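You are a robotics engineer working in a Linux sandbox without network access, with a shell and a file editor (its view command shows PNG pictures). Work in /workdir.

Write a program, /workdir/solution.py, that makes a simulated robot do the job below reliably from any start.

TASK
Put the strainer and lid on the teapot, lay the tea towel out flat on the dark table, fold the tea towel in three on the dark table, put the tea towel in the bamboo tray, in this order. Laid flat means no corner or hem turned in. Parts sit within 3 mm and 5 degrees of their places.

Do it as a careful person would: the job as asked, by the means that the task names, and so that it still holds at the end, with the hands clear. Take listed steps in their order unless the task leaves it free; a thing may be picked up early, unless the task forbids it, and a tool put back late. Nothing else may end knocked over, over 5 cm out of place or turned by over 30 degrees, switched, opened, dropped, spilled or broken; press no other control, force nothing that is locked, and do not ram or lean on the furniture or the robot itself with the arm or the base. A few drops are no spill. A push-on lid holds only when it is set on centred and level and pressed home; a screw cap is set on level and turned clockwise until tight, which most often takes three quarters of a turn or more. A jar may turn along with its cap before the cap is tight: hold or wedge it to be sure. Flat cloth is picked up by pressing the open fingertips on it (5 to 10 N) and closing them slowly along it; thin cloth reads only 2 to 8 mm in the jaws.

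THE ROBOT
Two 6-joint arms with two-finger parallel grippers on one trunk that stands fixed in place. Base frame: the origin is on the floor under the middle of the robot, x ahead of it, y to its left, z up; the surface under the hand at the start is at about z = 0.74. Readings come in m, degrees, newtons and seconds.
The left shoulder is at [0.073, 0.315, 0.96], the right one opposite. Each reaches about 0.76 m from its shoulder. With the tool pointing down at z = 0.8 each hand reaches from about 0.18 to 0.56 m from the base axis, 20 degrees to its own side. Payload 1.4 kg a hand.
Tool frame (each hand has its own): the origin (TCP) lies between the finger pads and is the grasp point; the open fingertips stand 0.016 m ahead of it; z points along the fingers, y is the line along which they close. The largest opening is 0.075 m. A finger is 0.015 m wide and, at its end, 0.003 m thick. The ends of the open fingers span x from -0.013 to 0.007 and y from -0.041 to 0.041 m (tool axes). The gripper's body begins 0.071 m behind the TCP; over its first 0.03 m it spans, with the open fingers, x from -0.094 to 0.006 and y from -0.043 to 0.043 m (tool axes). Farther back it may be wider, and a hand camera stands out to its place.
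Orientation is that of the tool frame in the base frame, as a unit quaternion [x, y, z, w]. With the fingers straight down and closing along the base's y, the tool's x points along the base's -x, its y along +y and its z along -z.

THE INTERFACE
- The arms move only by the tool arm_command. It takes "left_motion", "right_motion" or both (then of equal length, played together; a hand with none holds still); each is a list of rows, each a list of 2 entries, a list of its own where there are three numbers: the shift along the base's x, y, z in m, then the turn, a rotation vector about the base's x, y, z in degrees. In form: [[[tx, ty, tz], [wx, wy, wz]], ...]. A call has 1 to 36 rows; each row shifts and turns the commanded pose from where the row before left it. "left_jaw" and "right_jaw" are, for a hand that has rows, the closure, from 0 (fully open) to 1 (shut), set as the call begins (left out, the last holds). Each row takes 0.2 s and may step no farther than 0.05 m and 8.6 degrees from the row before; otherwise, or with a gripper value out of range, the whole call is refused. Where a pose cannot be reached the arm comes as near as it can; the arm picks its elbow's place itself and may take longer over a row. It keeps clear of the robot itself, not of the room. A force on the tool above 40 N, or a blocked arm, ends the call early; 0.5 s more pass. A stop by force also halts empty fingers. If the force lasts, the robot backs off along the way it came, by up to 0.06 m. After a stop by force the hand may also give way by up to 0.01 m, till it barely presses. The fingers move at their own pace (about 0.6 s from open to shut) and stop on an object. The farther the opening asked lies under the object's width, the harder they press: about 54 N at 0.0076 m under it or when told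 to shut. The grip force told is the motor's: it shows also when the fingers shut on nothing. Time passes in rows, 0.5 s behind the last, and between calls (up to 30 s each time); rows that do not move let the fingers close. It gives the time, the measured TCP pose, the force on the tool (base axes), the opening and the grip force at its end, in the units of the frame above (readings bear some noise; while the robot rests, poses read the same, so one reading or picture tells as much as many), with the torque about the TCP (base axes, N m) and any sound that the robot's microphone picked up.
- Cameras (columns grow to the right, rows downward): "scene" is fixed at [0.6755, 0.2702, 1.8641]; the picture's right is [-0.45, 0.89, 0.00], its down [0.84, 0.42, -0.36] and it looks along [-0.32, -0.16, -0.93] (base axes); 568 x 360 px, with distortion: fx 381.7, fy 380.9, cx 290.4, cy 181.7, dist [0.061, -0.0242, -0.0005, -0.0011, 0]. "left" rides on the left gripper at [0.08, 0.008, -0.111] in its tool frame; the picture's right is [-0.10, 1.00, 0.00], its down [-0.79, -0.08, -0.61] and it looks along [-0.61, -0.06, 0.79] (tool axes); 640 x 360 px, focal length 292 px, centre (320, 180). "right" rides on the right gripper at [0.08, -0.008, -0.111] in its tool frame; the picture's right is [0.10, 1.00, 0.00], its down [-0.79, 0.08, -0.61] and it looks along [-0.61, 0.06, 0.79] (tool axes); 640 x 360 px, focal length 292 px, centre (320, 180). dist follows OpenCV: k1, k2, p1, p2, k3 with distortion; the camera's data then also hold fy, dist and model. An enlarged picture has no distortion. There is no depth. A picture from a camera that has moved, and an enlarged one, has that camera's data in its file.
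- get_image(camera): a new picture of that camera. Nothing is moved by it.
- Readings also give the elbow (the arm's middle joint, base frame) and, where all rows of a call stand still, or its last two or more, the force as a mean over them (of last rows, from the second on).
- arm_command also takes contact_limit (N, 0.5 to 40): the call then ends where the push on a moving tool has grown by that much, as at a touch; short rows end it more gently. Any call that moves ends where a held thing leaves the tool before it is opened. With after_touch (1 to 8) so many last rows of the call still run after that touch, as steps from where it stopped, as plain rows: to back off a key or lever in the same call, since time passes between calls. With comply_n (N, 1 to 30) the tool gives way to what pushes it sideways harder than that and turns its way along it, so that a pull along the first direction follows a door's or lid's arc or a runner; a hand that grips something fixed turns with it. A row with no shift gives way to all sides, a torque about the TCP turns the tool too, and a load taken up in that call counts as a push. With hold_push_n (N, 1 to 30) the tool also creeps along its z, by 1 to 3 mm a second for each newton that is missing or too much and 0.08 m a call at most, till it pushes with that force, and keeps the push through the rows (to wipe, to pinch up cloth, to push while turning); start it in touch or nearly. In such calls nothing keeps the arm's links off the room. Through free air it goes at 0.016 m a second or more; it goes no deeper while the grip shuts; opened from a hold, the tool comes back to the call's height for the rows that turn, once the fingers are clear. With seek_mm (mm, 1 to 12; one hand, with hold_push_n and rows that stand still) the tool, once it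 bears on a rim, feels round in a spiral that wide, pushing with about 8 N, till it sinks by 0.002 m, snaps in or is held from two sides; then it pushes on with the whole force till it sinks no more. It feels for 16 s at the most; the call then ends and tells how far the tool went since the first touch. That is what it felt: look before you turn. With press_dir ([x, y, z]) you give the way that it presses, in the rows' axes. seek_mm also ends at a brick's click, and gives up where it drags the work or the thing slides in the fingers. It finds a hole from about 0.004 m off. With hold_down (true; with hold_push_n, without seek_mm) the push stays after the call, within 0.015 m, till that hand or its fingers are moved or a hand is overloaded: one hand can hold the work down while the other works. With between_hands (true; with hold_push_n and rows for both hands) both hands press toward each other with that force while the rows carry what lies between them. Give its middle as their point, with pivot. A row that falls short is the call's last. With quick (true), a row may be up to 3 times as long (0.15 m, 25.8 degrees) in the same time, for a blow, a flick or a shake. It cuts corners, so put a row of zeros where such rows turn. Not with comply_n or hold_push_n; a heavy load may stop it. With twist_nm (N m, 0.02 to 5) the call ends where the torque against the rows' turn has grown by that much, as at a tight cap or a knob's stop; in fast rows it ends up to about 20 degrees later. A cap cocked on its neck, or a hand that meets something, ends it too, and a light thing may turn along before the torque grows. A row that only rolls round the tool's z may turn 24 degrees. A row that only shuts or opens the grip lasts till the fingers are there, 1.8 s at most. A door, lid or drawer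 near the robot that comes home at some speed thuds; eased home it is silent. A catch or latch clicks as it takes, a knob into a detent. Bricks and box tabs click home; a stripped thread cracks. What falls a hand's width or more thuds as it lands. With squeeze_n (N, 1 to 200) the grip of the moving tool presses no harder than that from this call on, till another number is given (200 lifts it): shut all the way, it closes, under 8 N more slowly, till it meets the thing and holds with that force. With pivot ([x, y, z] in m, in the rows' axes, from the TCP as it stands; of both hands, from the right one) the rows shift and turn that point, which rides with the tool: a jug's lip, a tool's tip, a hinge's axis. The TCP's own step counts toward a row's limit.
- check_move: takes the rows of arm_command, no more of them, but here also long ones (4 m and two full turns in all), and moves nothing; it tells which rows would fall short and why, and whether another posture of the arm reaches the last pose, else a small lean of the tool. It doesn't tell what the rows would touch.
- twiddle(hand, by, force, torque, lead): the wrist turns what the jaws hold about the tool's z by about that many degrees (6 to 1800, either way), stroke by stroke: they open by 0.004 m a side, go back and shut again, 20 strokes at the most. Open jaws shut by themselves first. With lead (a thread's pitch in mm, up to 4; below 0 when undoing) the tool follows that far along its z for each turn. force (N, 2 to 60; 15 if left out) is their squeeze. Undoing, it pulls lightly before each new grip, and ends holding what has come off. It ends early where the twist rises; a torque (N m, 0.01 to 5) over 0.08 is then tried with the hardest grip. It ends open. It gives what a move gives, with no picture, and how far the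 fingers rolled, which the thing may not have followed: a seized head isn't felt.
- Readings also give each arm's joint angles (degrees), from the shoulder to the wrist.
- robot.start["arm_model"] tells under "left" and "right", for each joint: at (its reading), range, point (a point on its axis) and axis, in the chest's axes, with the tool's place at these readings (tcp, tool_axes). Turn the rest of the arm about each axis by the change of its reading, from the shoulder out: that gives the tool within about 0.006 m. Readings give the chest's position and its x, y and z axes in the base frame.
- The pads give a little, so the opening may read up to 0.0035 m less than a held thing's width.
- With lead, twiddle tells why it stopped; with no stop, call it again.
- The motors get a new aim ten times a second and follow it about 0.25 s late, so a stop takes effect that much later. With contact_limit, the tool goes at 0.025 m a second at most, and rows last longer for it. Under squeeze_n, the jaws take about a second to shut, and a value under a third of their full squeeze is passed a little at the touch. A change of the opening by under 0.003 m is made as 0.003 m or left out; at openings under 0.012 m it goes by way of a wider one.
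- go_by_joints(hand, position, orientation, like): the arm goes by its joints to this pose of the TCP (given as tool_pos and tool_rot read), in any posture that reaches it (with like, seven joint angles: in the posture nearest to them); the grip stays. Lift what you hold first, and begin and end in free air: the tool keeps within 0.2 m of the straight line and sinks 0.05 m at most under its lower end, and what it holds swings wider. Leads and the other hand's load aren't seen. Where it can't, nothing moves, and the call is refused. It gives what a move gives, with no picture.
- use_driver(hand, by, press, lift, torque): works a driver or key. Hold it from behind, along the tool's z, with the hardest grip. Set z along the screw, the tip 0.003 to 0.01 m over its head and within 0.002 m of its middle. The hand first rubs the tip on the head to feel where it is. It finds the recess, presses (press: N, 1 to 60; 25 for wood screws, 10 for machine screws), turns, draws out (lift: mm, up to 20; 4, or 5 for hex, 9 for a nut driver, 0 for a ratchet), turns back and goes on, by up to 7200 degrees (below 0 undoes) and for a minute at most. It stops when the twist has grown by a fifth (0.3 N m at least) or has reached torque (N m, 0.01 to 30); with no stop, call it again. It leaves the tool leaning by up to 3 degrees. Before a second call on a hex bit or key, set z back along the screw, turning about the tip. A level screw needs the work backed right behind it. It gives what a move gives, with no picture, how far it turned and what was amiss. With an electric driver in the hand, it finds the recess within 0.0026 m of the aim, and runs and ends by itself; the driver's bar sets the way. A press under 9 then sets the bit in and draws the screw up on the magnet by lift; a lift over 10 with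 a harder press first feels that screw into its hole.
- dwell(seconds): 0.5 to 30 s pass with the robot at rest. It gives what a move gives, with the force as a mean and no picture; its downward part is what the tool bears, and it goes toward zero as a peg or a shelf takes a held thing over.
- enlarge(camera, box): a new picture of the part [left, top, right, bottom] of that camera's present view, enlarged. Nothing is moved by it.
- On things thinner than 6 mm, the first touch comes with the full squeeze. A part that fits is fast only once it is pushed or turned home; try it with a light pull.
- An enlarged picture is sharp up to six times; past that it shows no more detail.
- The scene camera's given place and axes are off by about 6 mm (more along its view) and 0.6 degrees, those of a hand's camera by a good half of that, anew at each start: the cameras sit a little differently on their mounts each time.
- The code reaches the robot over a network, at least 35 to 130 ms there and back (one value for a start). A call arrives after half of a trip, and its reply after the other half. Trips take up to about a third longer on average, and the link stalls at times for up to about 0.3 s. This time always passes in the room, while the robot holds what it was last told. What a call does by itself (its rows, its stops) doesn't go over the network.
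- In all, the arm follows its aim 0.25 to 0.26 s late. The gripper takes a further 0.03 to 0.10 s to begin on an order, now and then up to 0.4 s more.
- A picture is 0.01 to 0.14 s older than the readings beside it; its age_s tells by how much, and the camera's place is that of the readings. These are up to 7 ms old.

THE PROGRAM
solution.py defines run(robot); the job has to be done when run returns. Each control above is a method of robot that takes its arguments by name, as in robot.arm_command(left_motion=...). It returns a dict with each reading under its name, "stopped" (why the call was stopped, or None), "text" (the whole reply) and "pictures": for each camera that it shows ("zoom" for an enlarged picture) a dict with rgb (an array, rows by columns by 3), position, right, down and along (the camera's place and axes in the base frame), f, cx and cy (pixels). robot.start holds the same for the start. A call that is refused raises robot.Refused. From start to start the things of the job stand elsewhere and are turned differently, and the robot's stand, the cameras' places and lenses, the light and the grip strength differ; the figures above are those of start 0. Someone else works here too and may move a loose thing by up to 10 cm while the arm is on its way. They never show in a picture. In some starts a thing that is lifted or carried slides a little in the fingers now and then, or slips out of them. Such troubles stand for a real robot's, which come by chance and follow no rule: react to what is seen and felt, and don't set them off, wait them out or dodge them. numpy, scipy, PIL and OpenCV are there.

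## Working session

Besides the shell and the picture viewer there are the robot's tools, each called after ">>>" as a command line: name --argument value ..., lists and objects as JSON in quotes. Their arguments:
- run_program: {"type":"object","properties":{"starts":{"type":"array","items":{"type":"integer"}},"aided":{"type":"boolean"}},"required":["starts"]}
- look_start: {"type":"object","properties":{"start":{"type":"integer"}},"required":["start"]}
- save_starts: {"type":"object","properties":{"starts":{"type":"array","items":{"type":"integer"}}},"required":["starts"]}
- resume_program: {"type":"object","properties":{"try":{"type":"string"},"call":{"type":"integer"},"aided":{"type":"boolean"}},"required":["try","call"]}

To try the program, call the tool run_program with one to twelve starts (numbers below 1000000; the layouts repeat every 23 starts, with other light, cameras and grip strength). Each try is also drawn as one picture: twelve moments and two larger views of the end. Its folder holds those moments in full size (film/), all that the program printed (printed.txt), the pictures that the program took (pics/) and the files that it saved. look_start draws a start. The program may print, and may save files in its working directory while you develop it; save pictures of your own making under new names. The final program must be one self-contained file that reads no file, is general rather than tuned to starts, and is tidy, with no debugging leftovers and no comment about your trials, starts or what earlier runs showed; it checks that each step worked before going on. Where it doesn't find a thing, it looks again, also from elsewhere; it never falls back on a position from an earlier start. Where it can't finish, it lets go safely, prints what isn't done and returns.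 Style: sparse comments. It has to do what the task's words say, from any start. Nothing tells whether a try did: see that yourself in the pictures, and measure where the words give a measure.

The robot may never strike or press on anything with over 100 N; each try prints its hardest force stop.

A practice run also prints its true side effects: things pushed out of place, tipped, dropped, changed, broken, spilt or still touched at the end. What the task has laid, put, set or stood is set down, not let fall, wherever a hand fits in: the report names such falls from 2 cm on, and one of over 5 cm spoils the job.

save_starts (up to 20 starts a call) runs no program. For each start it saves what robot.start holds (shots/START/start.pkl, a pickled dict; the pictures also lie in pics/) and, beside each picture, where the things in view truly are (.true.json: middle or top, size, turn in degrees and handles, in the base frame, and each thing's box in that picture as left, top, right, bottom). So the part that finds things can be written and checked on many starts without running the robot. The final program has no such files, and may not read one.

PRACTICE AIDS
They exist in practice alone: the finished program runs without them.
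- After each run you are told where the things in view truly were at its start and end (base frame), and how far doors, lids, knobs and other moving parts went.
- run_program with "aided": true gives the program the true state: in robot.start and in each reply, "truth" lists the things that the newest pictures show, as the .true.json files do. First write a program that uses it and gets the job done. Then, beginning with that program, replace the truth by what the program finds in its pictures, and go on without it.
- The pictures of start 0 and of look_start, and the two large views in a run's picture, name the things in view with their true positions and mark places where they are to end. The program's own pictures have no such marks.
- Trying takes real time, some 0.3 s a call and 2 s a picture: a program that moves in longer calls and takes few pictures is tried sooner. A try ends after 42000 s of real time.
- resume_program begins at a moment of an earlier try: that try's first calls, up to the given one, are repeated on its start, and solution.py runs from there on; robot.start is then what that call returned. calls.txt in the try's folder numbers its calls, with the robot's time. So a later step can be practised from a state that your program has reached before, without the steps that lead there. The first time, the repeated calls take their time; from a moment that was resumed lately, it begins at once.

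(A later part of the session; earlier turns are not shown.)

```bash
cd /workdir; cat src/f_teapot.py; cat exp/e21.py; cat exp/_dev.py
```

```text
# The heights: of a part's first edge over the table and over its seat's, of that over the pot's, and of the fingertips over the part's.
Part = collections.namedtuple("Part", "name shape top seat standing seated base grip depth width fallen rests")


class Teapot:
    """Puts the strainer and the lid on the teapot with the left hand."""

    PARTS = (Part("strainer", STRAINER, FLANGE, POT, 0.06, 0.01, 0, -0.008, 0.05, 0.057, FALLEN_STRAINER, (84.5, 180)),
             Part("lid", LID, LID, FLANGE, 0.0115, 0.004, 0.01, 0.0105, 0.0075, 0.017, FALLEN_LID, (134,)))
    HAND = "left"
    SQUARE = np.array([[1, 1, 0], [1, -1, 0], [-1, 1, 0], [-1, -1, 0]])

    def __init__(self, rig, room, planner):
        self.rig, self.room, self.planner = rig, room, planner
        self.held, self.inside, self.placed = None, None, set()

    def survey(self, attempt=0):
        self.planner.park(way=attempt)
        self.room.survey(self.rig.look("scene"))

    def look(self, middle, pot=None, size=0.042):
        points = [middle + size * self.SQUARE] + ([] if pot is None else [pot - 0.03 * UP + 0.048 * self.SQUARE])
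        return self.rig.close_up(self.HAND, np.concatenate(points))

    def home(self, part):
        return at(self.room.pot, self.room.POT_TOP + part.base + part.seated)

    def locate(self, part, attempt):
        """Looks for a part on the table and on the pot, however it lies."""
        room, fits = self.room, []
        room.loose.add(part.name)
        self.survey(attempt)
        spots = room.suspects[part.name]
        for spot in spots + [room.pot] * all(norm(p - room.pot) > 0.04 for p in spots):
            seen = at(spot, TABLE + part.standing)
            view = self.rig.close_up("scene", seen + 0.07 * self.SQUARE)
            if norm(spot - room.pot) < 0.04:
                axes = [tilted(tilt, yaw) for tilt in range(12, 61, 12) for yaw in range(0, 360, 20)]
                level = [(self.home(part), UP)] + [(self.home(part) + at(0.02 * heading(a), part.depth), UP) for a in range(0, 360, 60)]
                askew = [(self.home(part) + (part.depth - 0.005) * axis, axis) for axis in axes]
                found = sorted((fit for guesses in (level, askew) for fit in part.fallen.poses(view, guesses, 0.02, 0.003)),
                               key=lambda fit: -fit.share - 0.05 * (fit.axis[2] > 0.99))
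            else:
                axes = [tilted(tilt, yaw) for tilt in part.rests for yaw in range(0, 360 if tilt < 180 else 1, 12)]
                guesses = [(UP, part.standing)] + [(axis, part.fallen.lowest(axis)) for axis in axes]
                guesses = [(view.point(view.pixel(seen), TABLE + z - part.depth / 2 * axis[2]) + part.depth / 2 * axis, axis)
                           for axis, z in guesses]
                found = part.fallen.poses(view, guesses, 0.02)
            green = Colours(view.rgb).green
            fits += [fit for fit in found if (green[part.fallen.cover(view, fit)].mean() > 0.4) == (part.name == "lid")][:1]
            if fits and fits[-1].share > 0.45:
                break
        if not any(fit.share > 0.25 for fit in fits):
            raise Mishap
        return max(fits, key=lambda fit: fit.share)

    def grip_pose(self, part, middle, rot):
        """The tool's place with the fingertips' lowest corner at the part's grip height."""
        return middle + (part.grip + 0.007 * abs(rot[2, 0])) * UP + 0.004 * rot[:, 2] * [1, 1, 0] - TIP * rot[:, 2]

    def costs(self, tip, rise, rots):
        (q, low), (_, high) = (self.planner.strain(self.HAND, tip + z * UP, rots) for z in (0, rise))
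        return low + high + (q[..., 5] / 200) ** 2

    def turns(self, part, here, there, leans=(0, 10, 20, 30, 38)):
        """The hand's turns for taking a part and for setting it down, at one lean; and their cost."""
        rots = np.array([[tool(yaw, lean) for yaw in range(-180, 180, 5)] for lean in leans])
        first, last = self.costs(here + part.grip * UP, 0.05, rots), self.costs(there + part.grip * UP, part.depth + 0.02, rots)
        total = first.min(1) + last.min(1) + (np.array(leans) / 60) ** 2
        k = total.argmin()
        return rots[k, first[k].argmin()], rots[k, last[k].argmin()], total[k]

    def nudge(self, pos, rot):
        """Moves the command by what the hand lacks of a pose."""
        here, turned = self.rig.pose(self.HAND)
        n = int(max(norm(pos - here) / 0.02, norm(turn_of(rot @ turned.T)) / 5)) + 1
        return self.rig.send({self.HAND: [((pos - here) / n, turn_of(rot @ turned.T) / n)] * n})

    def holds(self, width):
        return abs(self.rig.width(self.HAND) - width) < 0.005 and self.HAND not in self.rig.slipped

    def let_go(self):
        self.held = None
        self.rig.jaws({self.HAND: max(0, 1 - (self.rig.width(self.HAND) + 0.025) / 0.075)}, rows=2)
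        self.rig.settle([self.HAND])
        self.rig.shift({self.HAND: 0.04 * UP})

    def hover(self, pos, rot):
        if not self.planner.travel({self.HAND: (pos + TIP * rot[:, 2] + 0.045 * UP, rot)}, jaws={self.HAND: 0}):
            raise Mishap
        self.rig.sight(self.HAND)

    def grip(self, part, fit, width):
        self.rig.jaws({self.HAND: 1}, rows=3, squeeze_n=30)
        if not self.holds(width):
            self.let_go()
            raise Mishap
        self.rig.settle([self.HAND])
        self.room.lift(part.name)
        self.held = part
        self.note(fit)

    def note(self, fit):
        """Keeps the place and the axis of the held part in the tool's frame."""
        pos, rot = self.rig.pose(self.HAND)
        self.inside = fit._replace(middle=(fit.middle - pos) @ rot, axis=fit.axis @ rot)

    def take(self, part, fit, rot):
        """Grips a nearly upright part that was seen near a pose."""
        shape = part.top if 0 < fit.middle[2] - Room.POT_TOP < part.depth else part.shape
        self.hover(self.grip_pose(part, fit.middle, rot), rot)
        for reach in (0.016, 0.006, 0.004, 0.004):
            fit = shape.find(self.look(fit.middle), fit.middle, fit.axis, reach, 2 if shape is part.shape else 6, least=0.5)
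            if not fit:
                self.rig.shift({self.HAND: 0.04 * UP})
                raise Mishap
            if norm(self.grip_pose(part, fit.middle, rot) - self.rig.pos(self.HAND)) < 0.0018:
                break
            self.nudge(self.grip_pose(part, fit.middle, rot), rot)
        self.grip(part, fit, part.width)

    def align(self, part, shapes, seat, height, slack):
        """Brings the held part level to a height over a seat, by sight; returns both middles, or None."""
        rig, hand = self.rig, self.HAND
        for k in range(10):
            if not self.holds(part.width):
                raise Mishap
            pos, rot = rig.pose(hand)
            _, middle, axis = self.inside
            view = self.look(pos + rot @ middle, seat)
            pos, rot = rig.pose(hand)
            tries = (shapes[0].find(view, pos + rot @ middle, rot @ turn([0, tilt, 0]) @ axis, play=4, least=least)
                     for least in (0.6, 0.45) for tilt in (0, 7, -7, 15, -15))
            held = next(filter(None, tries), None)
            found = held and shapes[1].find(view, seat, reach=0.006 if k else 0.014, hidden=shapes[0].cover(view, held))
            if not found or rig.reading(hand)[0][2] - rig.aim[hand][0][2] > 0.02:
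                return None
            self.note(held)
            seat, level = found.middle, np.degrees(np.cross(held.axis, UP))
            miss = seat + height * UP - held.middle
            if norm(miss[:2]) < slack + 0.00012 * k and abs(miss[2]) < 0.003 and norm(level) < 1.5:
                return held.middle, seat
            if self.nudge(seat + height * UP + turn(level) @ (pos - held.middle), turn(level) @ rot) and norm(level) > 8:
                raise Mishap
        return None

    def lower(self, pos, rot):
        """Lowers the hand to a pose, feeling round in a small circle if it stops short; False if it doesn't get there."""
        ring = np.array([at(r * heading(45 * k), 0) for k, r in enumerate([0] + [0.005] * 9 + [0])])
        for attempt in range(3):
            stopped = self.nudge(pos, rot) if attempt < 2 else self.rig.send({self.HAND: [(by, 0 * UP) for by in np.diff(ring, axis=0)]})
            if stopped or (short := self.rig.pos(self.HAND)[2] - pos[2]) > 0.014:
                return False
            if short < 0.005:
                return True
        return False

    def insert(self, part, middle, seat):
        """Lowers an aligned part into its seat and centres it on the pot; returns the middle of the pot's mouth, or None."""
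        pos, rot = self.rig.pose(self.HAND)
        home = pos + seat + part.seated * UP - middle
        stops = [part.depth - 0.012, 0.01] if part.seat is POT else [0.002]
        if not all(self.lower(home + height * UP, rot) for height in stops):
            return None
        centred = self.align(part, (part.top, BELLY), seat - part.base * UP, part.base + part.seated + 0.0015, 0.0007)
        return centred and centred[1:]

    def set_down(self, spot, rot):
        """Carries the held part to a place on the table and lets go."""
        rig, hand = self.rig, self.HAND
        tip = spot + rot @ (TIP * UP - self.inside.middle)
        rig.shift({hand: 0.05 * UP})
        self.planner.travel({hand: (tip + 0.025 * UP, rot)})
        rig.move({hand: [(tip - TIP * rot[:, 2] - 0.004 * UP, rot)]}, step=0.008)
        self.let_go()

    def free_spots(self, part, middle):
        """Free places near a part, each with the cost of bringing it home from there."""
        self.room.lift(part.name)
        spots = [at(middle[:2] + r * heading(a), TABLE + part.standing) for r in (0.06, 0.11, 0.17) for a in range(0, 360, 45)]
        return [(self.turns(part, p, self.home(part))[2] + norm(p - middle), p) for p in spots if self.room.free(p) > 0.045]

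    def put_down(self):
        """Sets a part that is still held down on a free place."""
        part, self.held = self.held, None
        if part and self.rig.width(self.HAND) > 0.005 and self.HAND not in self.rig.slipped:
            tip = self.rig.tip(self.HAND)
            spot = min(self.free_spots(part, tip), key=lambda spot: spot[0], default=(0, at(tip, TABLE + part.standing)))[1]
            rot = self.turns(part, spot, self.home(part))[0]
            self.set_down(spot, turn(np.degrees(np.cross(rot @ self.inside.axis, UP))) @ rot)

    def move_aside(self, part, fit, cost):
        """Moves a part to a free place from which it is easier to bring home, if there is one."""
        plans = [(self.turns(part, fit.middle, p, (-30, -20, -10, 0, 20)), onward, p) for onward, p in self.free_spots(part, fit.middle)]
        plans = [(turns[2] + onward, turns, p) for turns, onward, p in plans if turns[2] + onward < cost - 1]
        if not plans:
            return None
        _, (first, last, _), spot = min(plans, key=lambda plan: plan[0])
        self.take(part, fit, first)
        self.set_down(spot, last)
        return fit._replace(middle=spot)

    def swing(self, part, fit, spots):
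        """For a fallen part: the tool's place and turn for a grip on its rim, a place for it, and the turn that rights it."""
        leans, yaws = np.arange(-45, 56, 5), np.arange(-180, 180, 10)
        lasts = np.array([[tool(yaw, lean) for yaw in yaws] for lean in leans])
        tilt = min(np.degrees(np.arccos(fit.axis[2])), 84)
        rim = fit.middle - part.seated / 2 * fit.axis
        rim[2] = max(rim[2], TABLE + 0.016)
        height = part.standing - 0.01 if fit.axis[2] > -0.3 else 0.024
        ends = np.array([onward + self.costs(at(p, TABLE + height), 0.03, lasts) for onward, p in spots])
        # Where no good swing is to be had, the part is only moved to lie across the arm, at an easy distance.
        outs = np.array([p[:2] for _, p in spots]) - self.rig.arms[self.HAND].base
        awkward = 4 * (unit(outs) @ heading(yaws).T) ** 2 + over(abs(outs[:, :1] - 0.33), 0.03, 0.06)
        plans, upright = [], (leans / 60) ** 2
        for sign in (1, -1):
            firsts = np.array([tool(bearing(sign * fit.axis), lean) for lean in leans])
            swung = sign * (leans - leans[:, None])[:, None, :, None]
            total = ((self.costs(rim - 0.005 * UP, 0.05, firsts) + upright)[:, None, None, None] + ends + upright[:, None]
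                     + np.minimum(((tilt - swung) / 10) ** 2, 6 + (swung / 5) ** 2 + awkward[:, None]))
            i, k, j, yaw = np.unravel_index(total.argmin(), total.shape)
            plans.append((total.min(), rim + firsts[i] @ [0.003, 0, 0.007 - TIP], firsts[i], spots[k][1], lasts[j, yaw]))
        cost, *plan = min(plans, key=lambda plan: plan[0])
        if cost > 60:
            raise Mishap
        return plan

    def set_upright(self, part, fit):
        """Takes a fallen part by its rim, swings it toward upright and sets it down."""
        spots = sorted(self.free_spots(part, fit.middle), key=lambda spot: spot[0])[:12]
        if not spots:
            raise Mishap
        for reach in (0.016, 0.005):
            self.hover(*self.swing(part, fit, spots)[:2])
            view = self.look(fit.middle - part.depth / 2 * fit.axis, size=0.05)
            tilts = np.array(list(itertools.product((-9, 0, 9), repeat=2))) @ Round.frame(fit.axis)
            fit = part.fallen.poses(view, [(fit.middle, turn(tilt) @ fit.axis) for tilt in tilts], reach, 0.005)[0]
            if fit.share < 0.3:
                raise Mishap
        pos, first, spot, last = self.swing(part, fit, spots)
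        self.rig.move({self.HAND: [(pos + 0.045 * UP, first), (pos, first)]}, step=0.015)
        self.nudge(pos, first)
        self.grip(part, fit, 0.057)
        axis = last @ self.inside.axis
        self.set_down(at(spot, TABLE + max(part.fallen.lowest(axis), part.standing * axis[2])), last)

    def check(self, part, mouth):
        """How a part lies on the pot, and how far from its place; no pose if it isn't there."""
        home = mouth + (part.base + part.seated) * UP
        view = self.look(home, mouth)
        top = part.top.find(view, home, play=4)
        pot = top and BELLY.find(view, mouth, hidden=part.top.cover(view, top))
        if not pot:
            return top, np.inf
        self.room.pot = pot.middle[:2]
        miss = top.middle - pot.middle - (home - mouth)
        return top, max(norm(miss[:2]), abs(miss[2]), 0.04 * norm(top.axis[:2]))

    def put_on(self, part, fit):
        """Takes a part to the teapot; returns how it lies then, if that is known, and how far from its place."""
        rig, hand, room = self.rig, self.HAND, self.room
        first, last, cost = self.turns(part, fit.middle, self.home(part))
        if cost > 2 and fit.middle[2] < room.POT_TOP and (aside := self.move_aside(part, fit, cost)):
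            return aside, np.inf
        self.take(part, fit, first)
        height = part.seated + part.depth + 0.01
        for attempt in range(3):
            seat = at(room.pot, room.POT_TOP + part.base)
            tip = seat + height * UP + last @ (TIP * UP - self.inside.middle)
            way = [at(rig.tip(hand), tip[2] + 0.012), tip + 0.012 * UP, tip + 0.002 * UP]
            self.planner.follow({hand: way}, {hand: last}, exact=True, step=0.035)
            if not self.holds(part.width):
                raise Mishap
            rig.settle([hand])
            rig.sight(hand)
            aligned = self.align(part, (part.shape, part.seat), seat, height, 0.001)
            mouth = aligned and self.insert(part, *aligned)
            if mouth:
                self.let_go()
                return self.check(part, *mouth)
            rig.move({hand: [(at(rig.pos(hand), tip[2] + 0.02), last)]}, step=0.02)
            if not aligned:
                self.survey(attempt)
                last = turn([0, 0, bearing(room.pot - rig.arms[hand].base) - bearing(seat[:2] - rig.arms[hand].base)]) @ last
        raise Mishap

    def place(self, part):
        """Works until a part sits in its place."""
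        room, seated, looks = self.room, 0, itertools.count()
        fit = Fit(1, at(room.parts[part.name], TABLE + part.standing), UP) if part.name in room.parts else None
        for attempt in range(12):
            try:
                fit = fit or self.locate(part, next(looks) // 2)
                if fit.axis[2] < 0.97:
                    fit = self.set_upright(part, fit)
                    continue
                fit, miss = self.put_on(part, fit)
            except Mishap:
                self.put_down()
                fit, miss = None, np.inf
            if miss < 0.0018 + 0.0004 * min(seated, 2):
                room.pot_top = self.home(part)[2] + 0.024 * (part.shape is LID)
                self.placed.add(part.name)
                return
            seated += miss < np.inf
        raise Failure(f"the {part.name} could not be seated")

    def close(self):
        """Puts on whichever parts are not on yet, and lifts the limit on the grip."""
        self.planner.park([OTHER[self.HAND]])
        for part in self.PARTS:
            if part.name not in self.placed:
                self.place(part)
        self.rig.jaws({self.HAND: 0}, squeeze_n=200)

    def still_closed(self):
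        lid = self.PARTS[-1]
        for attempt in range(3):
            with contextlib.suppress(Mishap):
                fit = self.locate(lid, attempt)
                if norm(fit.middle[:2] - self.room.pot) < 0.015 and fit.axis[2] > 0.97:
                    return True
        self.placed.discard(lid.name)
        return False
limit(620); go_on(260)
for _n in ('lay_end','lay_peaks','scoop'): _trace(Towel,_n)
_lp=Towel.lay_peaks
def _klp(T,span,top): print('    TOP',top); return _lp(T,span,top)
Towel.lay_peaks=_klp
_wid=widened
def widened(v,o,s):
    w=_wid(v,o,s); keep(_RIG[0],'peek',o); e=_last(); e['cut']=e['view']; e['view']=dict(w.__dict__); print('    PEEK'); return w
run=guarded(_run)

Rig.force=lambda s,h:np.array(s.state.get(h+'_mean force') or s.state[h+'_wrist_force'])
import time as _time, json as _json, pickle as _pk, builtins as _b
np.set_printoptions(precision=4, suppress=True, linewidth=200)
_T0=_time.time(); _LOG=[]; _RIG=[]
def print(*a,**k):
    with open('log.txt','a') as f: _b.print(*a,**k,file=f)
def truth(rig,name,reply=None):
    for t in (reply or rig.state).get('truth',[]):
        if t['name']==name: return t
def keep(rig,tag,view,**extra):
    _LOG.append(dict(tag=tag,view=dict(view.__dict__),t=rig.state['t'],call=rig.calls,**extra)); return view
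def dump(robot): _pk.dump(dict(log=_LOG,start={k:v for k,v in robot.start.items() if k!='pictures'}),open('log.pkl','wb'))
def rep(rig,tag,hands=HANDS):
    s=rig.state
    print(f"[{tag}] t={s['t']} {(s['stopped'] or '')[:70]}", *[f"| {h[0]}: {rig.tip(h).round(3)} F={rig.force(h).round(0)} w={rig.width(h)*1000:.1f}" for h in hands])
def tow(t):
    if t: print('    truth',np.round(t['own_corners'],3).tolist(),'open',t['lies_open'],'top',t['top_z'])
_call=Rig.call
def _counted(self,name,**a):
    self.calls=getattr(self,'calls',0)+1
    if not _RIG: _RIG.append(self)
    t0=self.state['t']; r=_call(self,name,**a); self.last=r
    if name=='arm_command':
        with open('moves.txt','a') as f:
            hs=[h for h in HANDS if h+'_motion' in a]
            _b.print(self.calls,f"t={r['t']:.0f} n={len(a[hs[0]+'_motion'])}",*[f"| {h[0]} tip={self.tip(h).round(3)} lag={((self.aim[h][0]+np.sum([x[0] for x in a[h+'_motion']],0)-self.reading(h)[0])*1000).round(0)} z={self.rot(h)[:,2].round(1)} F={self.force(h).round(0)} w={self.width(h)*1000:.1f}/{r[h+'_gripper_force']:.0f}" for h in hs],'STOP '+r['stopped'] if r['stopped'] else '',*['!!'+l for l in r['text'].split('\n') if 'out of reach' in l or 'leant' in l or 'thud' in l],file=f)
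    return r
Rig.call=_counted
def _snap(T,tag):
    rig=T.rig; p=np.mean([rig.tip(h) for h in T.grips],0)
    pts=np.array([[p[0]+a,p[1]+b,z] for a in(-.15,.15) for b in(-.22,.22) for z in(TABLE,p[2])])
    keep(rig,'~'+tag,rig.close_up('scene',pts)); rep(rig,tag,list(T.grips))
    if tag in('low','pinched'): hand_pics(T,tag)
Towel.snap=_snap
_look=Towel.look
def _klook(T):
    cu=T.rig.close_up; rig=T.rig
    def f(*a):
        v=cu(*a)
        if a[0]!='scene': return v
        keep(rig,'held' if T.grips else 'look',v,truth=truth(rig,'tea towel',rig.last),room={k:v for k,v in T.room.__dict__.items() if k!='cloth'}); return v
    rig.close_up=f
    try: s=_look(T)
    finally: del rig.close_up
    if s:
        fl=s.faults(); print(f"LOOK {sum(e['tag']=='look' for e in _LOG)-1}{'h' if T.grips else ''} t={rig.state['t']:.0f} real={_time.time()-_T0:.0f} call={rig.calls} area={s.area:.3f} box={np.round(s.box()[2:],3)} faults={fl and len(fl)}",'ready' if fl is not None and T.lies_ready(s) else ''); tow([e for e in _LOG if 'room' in e][-1]['truth'])
    return s
Towel.look=_klook
def _trace(cls,name,after=None,show=lambda r:r):
    f=getattr(cls,name)
    def g(self,*a,**k):
        n=len(_LOG)
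        try: r=f(self,*a,**k)
        except Mishap:
            print('  ',name,'MISHAP t',self.rig.state['t']); raise
        print('  ',name,'->',show(r),'t',self.rig.state['t'])
        if cls is Towel and name not in('choose','stretch','pinch','spread'):
            for e in [e for e in _LOG[:n] if e['tag']=='look'][-1:]: e['did']=e.get('did','')+name+' '
        if after: after(self,r)
        return r
    setattr(cls,name,g)
def _note(T,pick): _last()['pick']={h:tuple(c) for h,c in pick.items()}
_trace(Towel,'choose',_note,lambda r:{h[0]:(c.tip.round(2),round(float(c.trust),2),c.flat) for h,c in r.items()})
_trace(Towel,'stretch',show=lambda r:round(r,3))
for _n in ('lay_flat','lay','trail_out','fold','stow','put_down'): _trace(Towel,_n)
_jaws=Rig.jaws
def _kjaws(rig,c,**k):
    z0={h:(rig.tip(h)[2],rig.force(h)[2],np.degrees(np.arccos(-rig.rot(h)[2,2])),rig.width(h)) for h in c}
    r=_jaws(rig,c,**k)
    for h in c:
        if c[h]==1: print('    SHUT',h[0],'z=%.3f F=%.0f lean=%.0f open=%.0f'%(*z0[h][:3],z0[h][3]*1000),'w=%.1f'%(rig.width(h)*1000),getattr(rig,'kind',{}).get(h,''))
    return r
Rig.jaws=_kjaws
_rng=np.random.default_rng(int(_time.time()*1e3)%100000)
def _last(): return ([e for e in _LOG if e['tag']=='look'] or [{}])[-1]
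def _variant(T,name,options):
    k=int(_rng.integers(len(options))); _last().setdefault('variant',{})[name]=k; print('    VARIANT',name,k); return options[k]
Towel.variant=_variant
_press=Towel.press
def _kpress(T,spots,*a):
    T.rig.kind={}
    for h,s in spots.items():
        c=T.corners[h]; kind=(round(float(norm(s[0]-c.tip))*1000),round(float(np.degrees(np.arccos(min(1,abs(s[1]@c.inward)))))),s[2],bool(c.flat))
        T.rig.kind[h]=kind; _last().setdefault('kinds',{}).setdefault(h,[]).append(kind)
    return _press(T,spots,*a)
Towel.press=_kpress
def hand_pics(T,tag):
    for h in T.grips: keep(T.rig,'hand'+tag,T.rig.look(h,[160,90,480,270]),hand=h)
_find=Round.find
def _kfind(self,view,middle,*a,least=0.38,**k):
    r=_find(self,view,middle,*a,least=-1,**k); n=[x for x in ('POT','BELLY','FLANGE','STRAINER','LID','FALLEN_STRAINER','FALLEN_LID') if globals()[x] is self][0]
    print('      find',n,((r.middle-middle)*1000).round(1),np.degrees(r.axis[:2]).round(1),round(r.share,2),'' if r.share>least else 'NONE')
    if _RIG and r.share<least+.05 and sum(e['tag']==n for e in _LOG)<12: keep(_RIG[0],n,view,middle=middle,args=(a,k))
    return r if r.share>least else None
Round.find=_kfind
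def tr(rig,tag):
    if 'truth' in rig.robot.start:
        r=rig.call('get_image',camera='scene')
        print('   TEA',tag,'t',rig.state['t'],*[(t['name'][-4:],t['centre'],t['tilt']) for t in r.get('truth',[]) if t['name'] in('teapot','tea strainer','teapot lid')])
for _n in ('take','align','insert','move_aside','locate','set_upright','put_down','still_closed','check'): _trace(Teapot,_n)
_trace(Teapot,'swing',show=lambda r:(r[1][:,2].round(2),r[2].round(2),r[3][:,2].round(2)))
_trace(Teapot,'set_down',lambda K,r:tr(K.rig,'down'))
_poses=Round.poses
def _kposes(self,view,guesses,*a):
    r=_poses(self,view,guesses,*a); print('      poses',[(round(f.share,2),f.middle.round(3),f.axis.round(2)) for f in r[:2]])
    if _RIG and sum(e['tag']=='poses' for e in _LOG)<14: keep(_RIG[0],'poses',view,fits=[tuple(f) for f in r],lid=self is FALLEN_LID,truth=_RIG[0].last.get('truth'))
    return r
Round.poses=_kposes
_trace(Teapot,'put_on',lambda K,r:tr(K.rig,'put'))
_trace(Teapot,'survey',lambda K,r:(print('    ',K.room.parts,K.room.pot),tr(K.rig,'survey')))
_run=run
def guarded(f):
    def run(robot):
        import traceback
        try: f(robot)
        except BaseException: print(traceback.format_exc())
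        finally: dump(robot)
    return run
def limit(seconds):
    f=Towel.finish; Towel.finish=lambda T,s:f(T,seconds-T.rig.state['t'])
def go_on(seconds):
    """dev only: bounded teapot time, then the towel anyway"""
    loc=Teapot.locate; cl=Teapot.close
    def l(K,*a):
        if K.rig.state['t']>seconds and len(K.placed)<2: raise Failure('teapot time')
        return loc(K,*a)
    def c(K):
        try: cl(K)
        except Failure as e:
            print('TEAPOT FAILED',e); K.put_down(); K.rig.jaws({'left':0},squeeze_n=200); K.still_closed=lambda:True
    Teapot.locate=l; Teapot.close=c
```

```bash
cd /workdir; cut -c1-260 runs/032_start337/log.txt | head -70
```

```text
      find STRAINER [-1.7  5.1  0.4] [-0.1  0.3] 0.86 
      find STRAINER [-0.8  0.2  0.6] [-0.1  0.3] 0.93 
    SHUT l z=0.795 F=1 lean=30 open=75 w=56.2 
   take -> None t 27.2
   put_on MISHAP t 30.2
   put_down -> None t 30.2
   survey -> None t 34.1
     {'strainer': array([0.398, 0.11 , 0.8  ]), 'lid': array([ 0.328 , -0.0104,  0.775 ])} [0.6102 0.0656]
   TEA survey t 34.1 ('apot', [0.602, 0.08, 0.778], 0) ('iner', [0.382, 0.13, 0.767], 84) (' lid', [0.32, 0.002, 0.757], 0)
      poses [(np.float64(0.42), array([0.416, 0.103, 0.77 ]), array([ 0.89, -0.44,  0.11])), (np.float64(0.38), array([0.418, 0.104, 0.774]), array([ 0.81, -0.58,  0.08]))]
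      poses [(np.float64(0.43), array([0.778, 0.542, 0.768]), array([0.32, 0.94, 0.1 ])), (np.float64(0.42), array([0.764, 0.507, 0.767]), array([ 0.91, -0.4 ,  0.11]))]
      poses [(np.float64(0.42), array([0.898, 0.196, 0.769]), array([1.  , 0.01, 0.09])), (np.float64(0.39), array([0.902, 0.226, 0.768]), array([0.98, 0.19, 0.11]))]
      poses [(np.float64(0.33), array([ 0.631, -0.825,  0.784]), array([1.  , 0.02, 0.08])), (np.float64(0.32), array([ 0.612, -0.858,  0.766]), array([ 0.11, -0.99,  0.1 ]))]
      poses [(np.float64(0.36), array([0.61 , 0.059, 0.869]), array([ 0.02, -0.01,  1.  ])), (np.float64(0.36), array([0.61 , 0.059, 0.87 ]), array([ 0.02, -0.01,  1.  ]))]
      poses [(np.float64(0.35), array([0.606, 0.057, 0.859]), array([-0.44, -0.4 ,  0.8 ])), (np.float64(0.33), array([0.61 , 0.055, 0.861]), array([-0.1 , -0.57,  0.81]))]
   locate -> Fit(share=np.float64(0.43233205766230637), middle=array([0.7779, 0.5422, 0.7675]), axis=array([0.322 , 0.941 , 0.1037])) t 34.1
   swing MISHAP t 34.1
   set_upright MISHAP t 34.1
   put_down -> None t 34.1
   survey -> None t 34.1
     {'strainer': array([0.398, 0.11 , 0.8  ]), 'lid': array([ 0.3278, -0.0102,  0.775 ])} [0.6103 0.0656]
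   TEA survey t 34.1 ('apot', [0.602, 0.08, 0.778], 0) ('iner', [0.382, 0.13, 0.767], 84) (' lid', [0.32, 0.002, 0.757], 0)
      poses [(np.float64(0.4), array([0.416, 0.101, 0.777]), array([ 0.9 , -0.42,  0.1 ])), (np.float64(0.4), array([0.393, 0.115, 0.739]), array([-0.01, -0.01, -1.  ]))]
      poses [(np.float64(0.45), array([0.762, 0.5  , 0.772]), array([ 0.91, -0.4 ,  0.09])), (np.float64(0.42), array([0.737, 0.505, 0.779]), array([-0.9 ,  0.42,  0.1 ]))]
   locate -> Fit(share=np.float64(0.4547392380702404), middle=array([0.7615, 0.5003, 0.7716]), axis=array([ 0.9108, -0.4037,  0.0869])) t 34.1
   swing -> (array([ 0.75, -0.33, -0.57]), array([0.64, 0.38, 0.8 ]), array([ 0.28,  0.77, -0.57])) t 34.1
   set_upright MISHAP t 58.8
   put_down -> None t 58.8
   survey -> None t 63.6
     {'strainer': array([0.398, 0.11 , 0.8  ]), 'lid': array([ 0.3277, -0.0104,  0.775 ])} [0.6104 0.0656]
   TEA survey t 63.6 ('apot', [0.602, 0.08, 0.778], 0) ('iner', [0.382, 0.13, 0.767], 84) (' lid', [0.32, 0.002, 0.757], 0)
      poses [(np.float64(0.44), array([0.417, 0.102, 0.776]), array([ 0.89, -0.44,  0.11])), (np.float64(0.4), array([0.355, 0.137, 0.769]), array([-0.89,  0.43,  0.12]))]
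      poses [(np.float64(0.46), array([0.765, 0.506, 0.762]), array([ 0.92, -0.39,  0.08])), (np.float64(0.43), array([0.737, 0.511, 0.772]), array([-0.91,  0.4 ,  0.12]))]
   locate -> Fit(share=np.float64(0.4582288093788967), middle=array([0.7645, 0.5062, 0.7624]), axis=array([ 0.9172, -0.3896,  0.0828])) t 63.6
   swing -> (array([ 0.59, -0.25, -0.77]), array([0.64, 0.39, 0.8 ]), array([ 0.22,  0.6 , -0.77])) t 63.6
   set_upright MISHAP t 73.0
   put_down -> None t 73.0
   survey -> None t 77.5
     {'strainer': array([0.398, 0.11 , 0.8  ]), 'lid': array([ 0.3279, -0.0102,  0.775 ])} [0.6102 0.0655]
   TEA survey t 77.5 ('apot', [0.602, 0.08, 0.778], 0) ('iner', [0.382, 0.13, 0.767], 84) (' lid', [0.32, 0.002, 0.757], 0)
      poses [(np.float64(0.43), array([0.416, 0.101, 0.773]), array([ 0.89, -0.43,  0.13])), (np.float64(0.4), array([0.395, 0.118, 0.741]), array([-0.01,  0.02, -1.  ]))]
      poses [(np.float64(0.43), array([0.776, 0.544, 0.766]), array([0.29, 0.95, 0.11])), (np.float64(0.41), array([0.769, 0.544, 0.768]), array([0.1 , 0.99, 0.14]))]
      poses [(np.float64(0.44), array([0.894, 0.227, 0.77 ]), array([0.98, 0.2 , 0.09])), (np.float64(0.41), array([0.848, 0.219, 0.773]), array([-0.91,  0.4 ,  0.1 ]))]
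      poses [(np.float64(0.37), array([0.664, 0.544, 0.768]), array([0.08, 0.99, 0.12])), (np.float64(0.35), array([0.657, 0.539, 0.772]), array([-0.1 ,  0.99,  0.08]))]
      poses [(np.float64(0.33), array([0.61 , 0.059, 0.87 ]), array([ 0.12, -0.  ,  0.99])), (np.float64(0.31), array([0.614, 0.059, 0.876]), array([-0.22, -0.24,  0.94]))]
      poses [(np.float64(0.31), array([0.609, 0.055, 0.86 ]), array([-0.12, -0.57,  0.81])), (np.float64(0.31), array([0.612, 0.052, 0.86 ]), array([ 0.42, -0.43,  0.8 ]))]
   locate -> Fit(share=np.float64(0.4365841637883948), middle=array([0.8941, 0.2272, 0.7697]), axis=array([0.975 , 0.2007, 0.095 ])) t 77.5
   swing MISHAP t 77.5
   set_upright MISHAP t 77.5
   put_down -> None t 77.5
   survey -> None t 98.6
     {'strainer': array([0.398, 0.11 , 0.8  ]), 'lid': array([ 0.328 , -0.0104,  0.775 ])} [0.6103 0.0655]
   TEA survey t 98.6 ('apot', [0.602, 0.08, 0.778], 0) ('iner', [0.382, 0.13, 0.767], 84) (' lid', [0.32, 0.002, 0.757], 0)
      poses [(np.float64(0.41), array([0.415, 0.103, 0.769]), array([ 0.9 , -0.43,  0.09])), (np.float64(0.41), array([0.356, 0.131, 0.775]), array([-0.9 ,  0.43,  0.05]))]
      poses [(np.float64(0.43), array([0.776, 0.543, 0.767]), array([0.31, 0.95, 0.09])), (np.float64(0.43), array([0.762, 0.503, 0.772]), array([ 0.91, -0.4 ,  0.09]))]
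      poses [(np.float64(0.43), array([0.903, 0.241, 0.766]), array([0.97, 0.2 , 0.13])), (np.float64(0.39), array([0.845, 0.228, 0.771]), array([-0.97, -0.22,  0.07]))]
      poses [(np.float64(0.36), array([ 0.632, -0.831,  0.773]), array([1.  , 0.02, 0.05])), (np.float64(0.33), array([ 0.62 , -0.849,  0.776]), array([ 0.3 , -0.95,  0.12]))]
      poses [(np.float64(0.31), array([0.613, 0.058, 0.881]), array([ 0.13, -0.01,  0.99])), (np.float64(0.31), array([0.61 , 0.059, 0.868]), array([ 0.18, -0.02,  0.98]))]
      poses [(np.float64(0.34), array([0.616, 0.058, 0.857]), array([ 0.46, -0.37,  0.81])), (np.float64(0.34), array([0.61 , 0.055, 0.856]), array([-0.1 , -0.58,  0.81]))]
   locate -> Fit(share=np.float64(0.43453348694882743), middle=array([0.9027, 0.2406, 0.7665]), axis=array([0.9704, 0.2021, 0.1319])) t 98.6
   swing MISHAP t 98.6
   set_upright MISHAP t 98.6
   put_down -> None t 98.6
   survey -> None t 98.6
     {'strainer': array([0.398, 0.11 , 0.8  ]), 'lid': array([ 0.3277, -0.0105,  0.775 ])} [0.6105 0.0654]
   TEA survey t 98.6 ('apot', [0.602, 0.08, 0.778], 0) ('iner', [0.382, 0.13, 0.767], 84) (' lid', [0.32, 0.002, 0.757], 0)
      poses [(np.float64(0.41), array([0.414, 0.104, 0.764]), array([ 0.9 , -0.43,  0.09])), (np.float64(0.4), array([0.362, 0.147, 0.77 ]), array([-0.82,  0.56,  0.09]))]
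      poses [(np.float64(0.45), array([0.773, 0.497, 0.774]), array([ 0.99, -0.03,  0.12])), (np.float64(0.43), array([0.777, 0.541, 0.77 ]), array([0.32, 0.94, 0.09]))]
   locate -> Fit(share=np.float64(0.4525862149217661), middle=array([0.7734, 0.4971, 0.7738]), axis=array([ 0.9919, -0.0256,  0.1243])) t 98.6
   swing -> (array([ 0.82, -0.02, -0.57]), array([0.65, 0.38, 0.8 ]), array([ 0.28,  0.77, -0.57])) t 98.6
```

```bash
cd /workdir; cut -c1-230 runs/032_start337/log.txt | sed -n 70,135p | grep -v poses; cat src/d_room.py
```

```text
   swing -> (array([ 0.82, -0.02, -0.57]), array([0.65, 0.38, 0.8 ]), array([ 0.28,  0.77, -0.57])) t 98.6
   swing -> (array([ 0.8 , -0.18, -0.57]), array([0.65, 0.38, 0.8 ]), array([ 0.28,  0.77, -0.57])) t 124.3
   swing -> (array([ 0.76, -0.3 , -0.57]), array([0.65, 0.38, 0.8 ]), array([ 0.28,  0.77, -0.57])) t 127.6
    SHUT l z=0.801 F=3 lean=61 open=75 w=44.8 
   set_upright MISHAP t 134.3
   put_down -> None t 134.3
   survey -> None t 138.9
     {'strainer': array([0.398, 0.11 , 0.8  ]), 'lid': array([ 0.3274, -0.0106,  0.775 ])} [0.6102 0.0652]
   TEA survey t 138.9 ('apot', [0.602, 0.08, 0.778], 0) ('iner', [0.382, 0.13, 0.767], 84) (' lid', [0.32, 0.002, 0.757], 0)
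   locate -> Fit(share=np.float64(0.4359632729887749), middle=array([0.7604, 0.5092, 0.7604]), axis=array([ 0.8088, -0.5814,  0.088 ])) t 138.9
   swing MISHAP t 138.9
   set_upright MISHAP t 138.9
   put_down -> None t 138.9
   survey -> None t 138.9
     {'strainer': array([0.398, 0.11 , 0.8  ]), 'lid': array([ 0.3276, -0.0101,  0.775 ])} [0.6105 0.0658]
   TEA survey t 138.9 ('apot', [0.602, 0.08, 0.778], 0) ('iner', [0.382, 0.13, 0.767], 84) (' lid', [0.32, 0.002, 0.757], 0)
   locate -> Fit(share=np.float64(0.46300661594534415), middle=array([0.744 , 0.5269, 0.7629]), axis=array([-0.9723,  0.2245,  0.0645])) t 138.9
   swing -> (array([ 0.75, -0.17, -0.64]), array([0.62, 0.41, 0.8 ]), array([ 0.1 ,  0.56, -0.82])) t 138.9
   set_upright MISHAP t 164.5
   put_down -> None t 164.5
   survey -> None t 169.3
     {'strainer': array([0.398, 0.11 , 0.8  ]), 'lid': array([ 0.3271, -0.0106,  0.775 ])} [0.6103 0.0656]
   TEA survey t 169.3 ('apot', [0.602, 0.08, 0.778], 0) ('iner', [0.382, 0.13, 0.767], 84) (' lid', [0.32, 0.002, 0.757], 0)
   locate -> Fit(share=np.float64(0.44012158721640077), middle=array([0.7728, 0.5159, 0.7665]), axis=array([ 0.9754, -0.2065,  0.0776])) t 169.3
   swing MISHAP t 169.3
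   set_upright MISHAP t 169.3
   put_down -> None t 169.3
   survey -> None t 169.3
     {'strainer': array([0.398, 0.11 , 0.8  ]), 'lid': array([ 0.3275, -0.0101,  0.775 ])} [0.6103 0.0656]
   TEA survey t 169.3 ('apot', [0.602, 0.08, 0.778], 0) ('iner', [0.382, 0.13, 0.767], 84) (' lid', [0.32, 0.002, 0.757], 0)
   locate -> Fit(share=np.float64(0.44208469054455934), middle=array([0.7694, 0.5022, 0.7791]), axis=array([ 0.9768, -0.2042,  0.0647])) t 169.3
   swing -> (array([ 0.8 , -0.17, -0.57]), array([0.65, 0.38, 0.8 ]), array([ 0.28,  0.77, -0.57])) t 169.3
   set_upright MISHAP t 209.9
   put_down -> None t 209.9
   survey -> None t 213.6
     {'strainer': array([0.398, 0.11 , 0.8  ]), 'lid': array([ 0.3276, -0.0101,  0.775 ])} [0.6102 0.0657]
   TEA survey t 213.6 ('apot', [0.602, 0.08, 0.778], 0) ('iner', [0.382, 0.13, 0.767], 84) (' lid', [0.32, 0.002, 0.757], 0)
   locate -> Fit(share=np.float64(0.46303965534866476), middle=array([0.7718, 0.4958, 0.7734]), axis=array([ 0.9938, -0.0492,  0.0994])) t 213.6
   swing -> (array([ 0.82, -0.04, -0.57]), array([0.65, 0.38, 0.8 ]), array([ 0.28,  0.77, -0.57])) t 213.6
   swing -> (array([ 0.81, -0.12, -0.57]), array([0.65, 0.38, 0.8 ]), array([ 0.28,  0.77, -0.57])) t 221.2


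class Room:
    """What stands on the table, as the scene camera shows it."""

    RIM = TABLE + 0.022
    POT_TOP = TABLE + 0.076

    def __init__(self):
        self.near = self.far = self.ends = None
        self.tray = self.pot = None
        self.pot_axis = np.array([1.0, 0.0])
        self.loose, self.parts, self.suspects, self.pot_top = {"strainer", "lid"}, {}, {}, self.POT_TOP
        self.cloth = np.zeros((0, 2))

    def survey(self, view):
        """Finds the table, the tray and the tea things; returns their names."""
        grid = Grid([0.0, -1.0], [1.1, 1.0], 0.002)
        colours = Colours(view.rgb)

        def flat(image, z):
            return view.sample(image.astype(np.float32), grid.points(z))

        def parts(mask, z, least):
            return blobs(flat(mask, z) > 0.5, least / grid.cell ** 2)

        core = (flat(colours.wood, TABLE) > 0.99) & (abs(grid.points()[..., :2] - [0.53, 0]) < [0.2, 0.45]).all(-1)
        warm, leafy = (np.median(flat(image, TABLE)[core]) for image in (colours.warm, colours.leafy))
        for top in parts(morph(colours.wood & (colours.leafy < leafy + 0.035) | colours.bamboo, cv2.MORPH_OPEN, 2), TABLE, 0.15)[:1]:
            near, far, ys = (grid.low[k] + grid.cell * np.nonzero(top.sum(1 - k) > share * top.sum(1 - k).max())[0]
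                             for k, share in ((0, 0.55), (0, 0.25), (1, 0.4)))
            self.near, self.far, self.ends = near[0], np.clip(far[-1], near[0] + 0.575, near[0] + 0.6), ys[[0, -1]]
        if self.near is None:
            return []
        seen = {}
        for tray in parts(morph(colours.bamboo, cv2.MORPH_CLOSE, 2), self.RIM - 0.006, 0.07)[:1]:
            middle, size, angle = cv2.minAreaRect(grid.place(np.argwhere(tray)).astype(np.float32))
            axis = heading(angle if size[0] > size[1] else angle + 90)
            seen["tray"], self.tray = middle, (np.array(middle), axis * np.sign(axis[0]), np.array([max(size), min(size)]) / 2)
        green = morph(colours.leafy > leafy + 0.11, cv2.MORPH_CLOSE, 1) & (colours.warm < warm - 0.12) & (colours.light > 3.2)
        self.suspects = {"strainer": [], "lid": []}
        for name, z, radii in (("pot", 0.045, (0.042, 0.065)), ("lid", 0.015, (0.016, 0.036))):
            widest = radii[0]
            for blob in parts(green, TABLE + z, 0.001):
                blob = ndimage.binary_fill_holes(morph(blob, cv2.MORPH_CLOSE, 4))
                depth = cv2.distanceTransform(blob.astype(np.uint8), cv2.DIST_L2, 5) * grid.cell
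                if name == "lid" and self.pot is not None:
                    depth = depth * (norm(grid.points()[..., :2] - self.pot) > 0.07)
                middle = grid.place(np.argwhere(depth >= 0.85 * depth.max()).mean(0))
                if widest < depth.max() < radii[1] and self.on_table(middle) > -0.01:
                    seen[name], widest = middle, depth.max()
                    if name == "pot":
                        spread = grid.place(np.argwhere(blob)) - middle
                        self.pot, self.pot_axis = middle, np.linalg.eigh(spread.T @ spread)[1][:, 1]
                    else:
                        self.suspects[name].insert(0, middle)
        grey = flat((colours.warm < warm - 0.15) & ~morph(green, cv2.MORPH_OPEN, 1), TABLE + 0.06)
        cloth = flat(morph(colours.blue, cv2.MORPH_OPEN, 1), TABLE + 0.06)
        self.cloth = grid.place(np.argwhere(flat(morph(colours.blue, cv2.MORPH_OPEN, 1), TABLE + 0.01) > 0.5))
        light = flat(np.log(view.rgb.mean(2) + 1), TABLE + 0.06)
        r = norm(np.indices((61, 61)).T - 30) * grid.cell

        def mean(image, low, high):
            ring = np.float32((r > low) & (r < high))
            return cv2.filter2D(image, -1, ring / ring.sum())

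        flange = np.clip(mean(light, 0.023, 0.028) - mean(light, 0.014, 0.02), 0, 0.3) / 0.3
        score = mean(grey, 0.01, 0.028) * (0.85 + 0.3 * flange) - 0.3 * mean(grey, 0.033, 0.044) - mean(grey, 0.044, 0.06)
        score = (score - 3 * mean(cloth, 0, 0.028)) * (self.on_table(grid.points()) > -0.01)
        while score.max() > 0.25 and len(self.suspects["strainer"]) < 4:
            place = grid.place(np.unravel_index(score.argmax(), score.shape))
            score[norm(grid.points()[..., :2] - place) < 0.05] = 0
            self.suspects["strainer"].append(place)
            seen.setdefault("strainer", place)
        self.parts = {name: at(seen[name], TABLE + top) for name, top in (("strainer", 0.06), ("lid", 0.035))
                      if name in seen and name in self.loose}
        return list(seen)

    def lift(self, name):
        self.loose.discard(name)
        self.parts.pop(name, None)

    def on_table(self, p):
        """Level distance inward from the table's nearest edge."""
        return np.min([p[..., 0] - self.near, self.far - p[..., 0], p[..., 1] - self.ends[0], self.ends[1] - p[..., 1]], 0)

    def off_tray(self, p):
        """Level distance from the tray's rim, below zero inside it."""
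        middle, axis, half = self.tray
        d = abs((p[..., :2] - middle) @ np.array([axis, left_of(axis)]).T) - half
        return norm(np.maximum(d, 0)) + np.minimum(d.max(-1), 0)

    def solids(self):
        """Upright cylinders (middle, radius, top) round the tea things."""
        pot = [(self.pot, 0.053, self.POT_TOP + 0.005), (self.pot, 0.032, self.pot_top)]
        pot += [(self.pot + s * self.pot_axis * 0.072, 0.025, self.POT_TOP) for s in (1, -1)]
        return pot + [(p[:2], 0.033, p[2]) for p in self.parts.values()]

    def off_things(self, p):
        return np.min([norm(p[..., :2] - middle) - radius for middle, radius, _ in self.solids()], 0)

    def free(self, p):
        """Level distance from anything on the table, and from its edge."""
        return min(self.on_table(p), self.off_things(p), self.off_tray(p), norm(self.cloth - p[:2]).min(initial=1) - 0.015)

    def clearance(self, p):
        """Distance of points from the table, the wall behind it, the robot's stand and the things."""
        x, y, z = np.moveaxis(p, -1, 0)
        columns = [(norm(p[..., :2] - middle) - radius, top) for middle, radius, top in self.solids()]
        columns += [(abs(self.off_tray(p) + 0.003) - 0.003, self.RIM), (np.maximum(x - 0.13, abs(y) - 0.4), 0.92)]
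        gaps = [np.hypot(np.maximum(d, 0), np.maximum(z - top, 0)) + np.minimum(np.maximum(d, z - top), 0)
                for d, top in columns]
        return np.min(gaps + [z - TABLE, self.far - x], 0)


class Planner:
    """Chooses how a hand is turned along a path of its fingertips."""

    BODY = np.array([[x, y, -0.082, 0.012] for x in (-0.085, -0.044, -0.003) for y in (-0.04, 0.04)]
                    + [[-0.02, y, -0.035, 0.012] for y in (-0.025, 0.025)]
                    + [[0.085, 0, -0.115, 0.025], [0.035, 0, -0.13, 0.015]]
                    + [[-0.044, 0, z, 0.04] for z in (-0.125, -0.175)])
    TRANSIT = 0.93

    def __init__(self, rig, room):
        self.rig, self.room = rig, room
        self.angles = np.array([(yaw, lean) for yaw in range(-180, 180, 5) for lean in (-36, -24, -12, 0, 10, 20, 30, 38)])
        self.level = np.array([tool(yaw, lean) for yaw, lean in self.angles])
        tilts = [turn(tilt * at(heading(side - 90), 0)) for tilt in range(10, 130, 10)
                 for side in (0, 12, -12, 25, -25, 50, -50, 90, -90, 135, -135, 180) if tilt < 100 or abs(side) < 30]
        spins = [turn([0, 0, s * spin]) for spin in (0, 15, 30, 45, 65, 90, 120, 150) for s in (1, -1)][1:]
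        self.changes = np.array([tilt @ spin for tilt in [np.eye(3)] + tilts for spin in spins])

    def strain(self, hand, tip, rots, other=None):
        """Joint angles, and a cost that is over one where limits, things or the other hand are in the way."""
        arm = self.rig.arms[hand]
        pos = tip - TIP * rots[..., 2]
        error = self.rig.drift[hand].predict(tip, tool(bearing(tip[:2] - arm.base), 20))[0]
        q, margin = arm.margin(pos - error[3:] / 1000, turn(-error[:3]) @ rots)
        body = pos[..., None, :] + self.BODY[:, :3] @ np.swapaxes(rots, -1, -2)
        gap = (self.room.clearance(body) - self.BODY[:, 3]).min(-1)
        cost = over(-margin, -9, 7) + over(-gap, -0.018, 0.012) + over(-gap, -0.009, 0.002)
        if other is not None:
            side = (body - (tip + other) / 2) @ unit((tip - other) * [1, 1, 0]) - self.BODY[:, 3]
            apart = self.off_arm(OTHER[hand], other, body) - self.BODY[:, 3]
            cost = cost + over(-side.min(-1), -0.02, 0.012) + over(-side[..., -1], -0.08, 0.012) + over(-apart.min(-1), -0.11, 0.015)
        return q, cost

    def off_arm(self, hand, tip, p):
        """Level distance of points from an arm that reaches to a tip."""
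        base = self.rig.arms[hand].base
        line, p = tip[..., :2] - base, p[..., :2] - base
        return norm(p - np.clip(dot(p, line) / dot(line, line), 0, 1)[..., None] * line)

    def grips(self, spots):
        """Turns for pinches at (place, closing direction, closure), clear of things and of each other; and their cost."""
        rots, total = {}, 0
        for hand, (spot, closing, _) in spots.items():
            other = at(spots[OTHER[hand]][0], TABLE) if len(spots) == 2 else None
            askew = abs(wrap(2 * (self.angles[:, 0] + 90 - bearing(closing)))) / 2
            (q, low), (_, high) = (self.strain(hand, at(spot, z), self.level, other) for z in (TABLE, TABLE + 0.06))
            fingers = at(spot, 0) + self.level @ [0, 1, 0] * np.linspace(-0.022, 0.022, 5)[:, None, None]
            rim = over(-abs(self.room.off_tray(fingers) + 0.003).min(0), -0.021, 0.003)
            things = over(-self.room.off_things(fingers).min(0), -0.02, 0.004)
            roll = (q[:, 5] / 200) ** 2 + over(abs(q[:, 5]), 90, 12)
            cost = (askew / 30) ** 2 + (self.angles[:, 1] / 45) ** 2 + roll + 2 * (low + high) + rim + things
            rots[hand], total = self.level[cost.argmin()], total + cost.min()
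        return rots, total

    def choices(self, hand, tip, wish, other, exact=False):
        """Turns of a hand at a tip, with their joint angles and a cost that grows away from the wished turn."""
        outward = turn([0, 0, bearing(tip[:2] - self.rig.arms[hand].base)])
        rots = wish[None] if exact else outward @ self.changes @ outward.T @ wish
        q, cost = self.strain(hand, tip, rots, other)
        return rots, q, 4 * cost + 0.5 * (3 - np.einsum("nij,ij->n", rots, wish))

    def route(self, hand, tips, wishes, others, exact):
        """Poses through the tips that work the wrist little and keep near the wished turns."""
        best, joints, back = np.zeros(1), self.rig.arms[hand].solve(*self.rig.reading(hand))[0][None], []
        for k, (tip, wish, other) in enumerate(zip(tips, wishes, others)):
            rots, q, cost = self.choices(hand, tip, wish, other, exact and k == len(tips) - 1)
            keep = np.argsort(cost)[:500]
            total = best[:, None] + (((joints[:, None] - q[keep]) / 45) ** 2).sum(-1) + cost[keep]
            best, joints = total.min(0), q[keep]
            back.append((rots[keep], total.argmin(0)))
        path, k = [], best.argmin()
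        for tip, (rots, previous) in zip(tips[::-1], back[::-1]):
            path.append((tip - TIP * rots[k][:, 2], rots[k]))
            k = previous[k]
        return path[::-1]

    def paths(self, tips, ends, exact=False):
        """Poses that take the fingertips through their points while the hands turn toward the given ends."""
        tips = {h: np.r_[[self.rig.tip(h)], points] for h, points in tips.items()}
        legs = np.max([norm(np.diff(points, axis=0)) for points in tips.values()], 0)
        knots = np.concatenate([k + np.arange(1, n + 1) / n for k, n in enumerate(np.ceil(legs / 0.09 + 1e-6))])
        share = np.interp(knots, range(len(legs) + 1), np.r_[0, np.cumsum(legs + 1e-6)])
        tips = {h: np.stack([np.interp(knots, range(len(points)), c) for c in points.T], 1) for h, points in tips.items()}
        paths = {}
        for h, points in tips.items():
            start = self.rig.rot(h)
            change = turn_of(ends[h] @ start.T)
            wishes = [turn(change * s) @ start for s in share / share[-1]]
            paths[h] = self.route(h, points, wishes, tips.get(OTHER[h], [None] * len(points)), exact)
        return paths

    def follow(self, tips, ends, exact=False, **options):
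        return self.rig.move(self.paths(tips, ends, exact), **options)

    def travel(self, goals, **options):
        """Brings hands over the things on the table to poses given as (fingertips, turn); False if one doesn't get there."""
        tips = {}
        for h, (tip, _) in goals.items():
            here = self.rig.tip(h)
            far = norm(tip[:2] - here[:2]) > 0.03
            tips[h] = [at(p, max(p[2], self.TRANSIT)) if far else p for p in (here, tip)] + [tip]
        self.follow(tips, {h: rot for h, (_, rot) in goals.items()}, exact=True, **options)
        self.rig.settle(goals)
        return all(norm(self.rig.tip(h) - tip) < 0.035 for h, (tip, _) in goals.items())

    def park(self, hands=HANDS, way=0):
        """Takes hands out of the scene camera's way, to one of several places."""
        goals = {h: self.rig.polar(h, *Rig.ASIDE[way % 3], 0.97) for h in hands}
        goals = {h: goal for h, goal in goals.items() if norm(goal[0] - self.rig.tip(h)) > 0.04}
        if goals:
            self.travel(goals)
```

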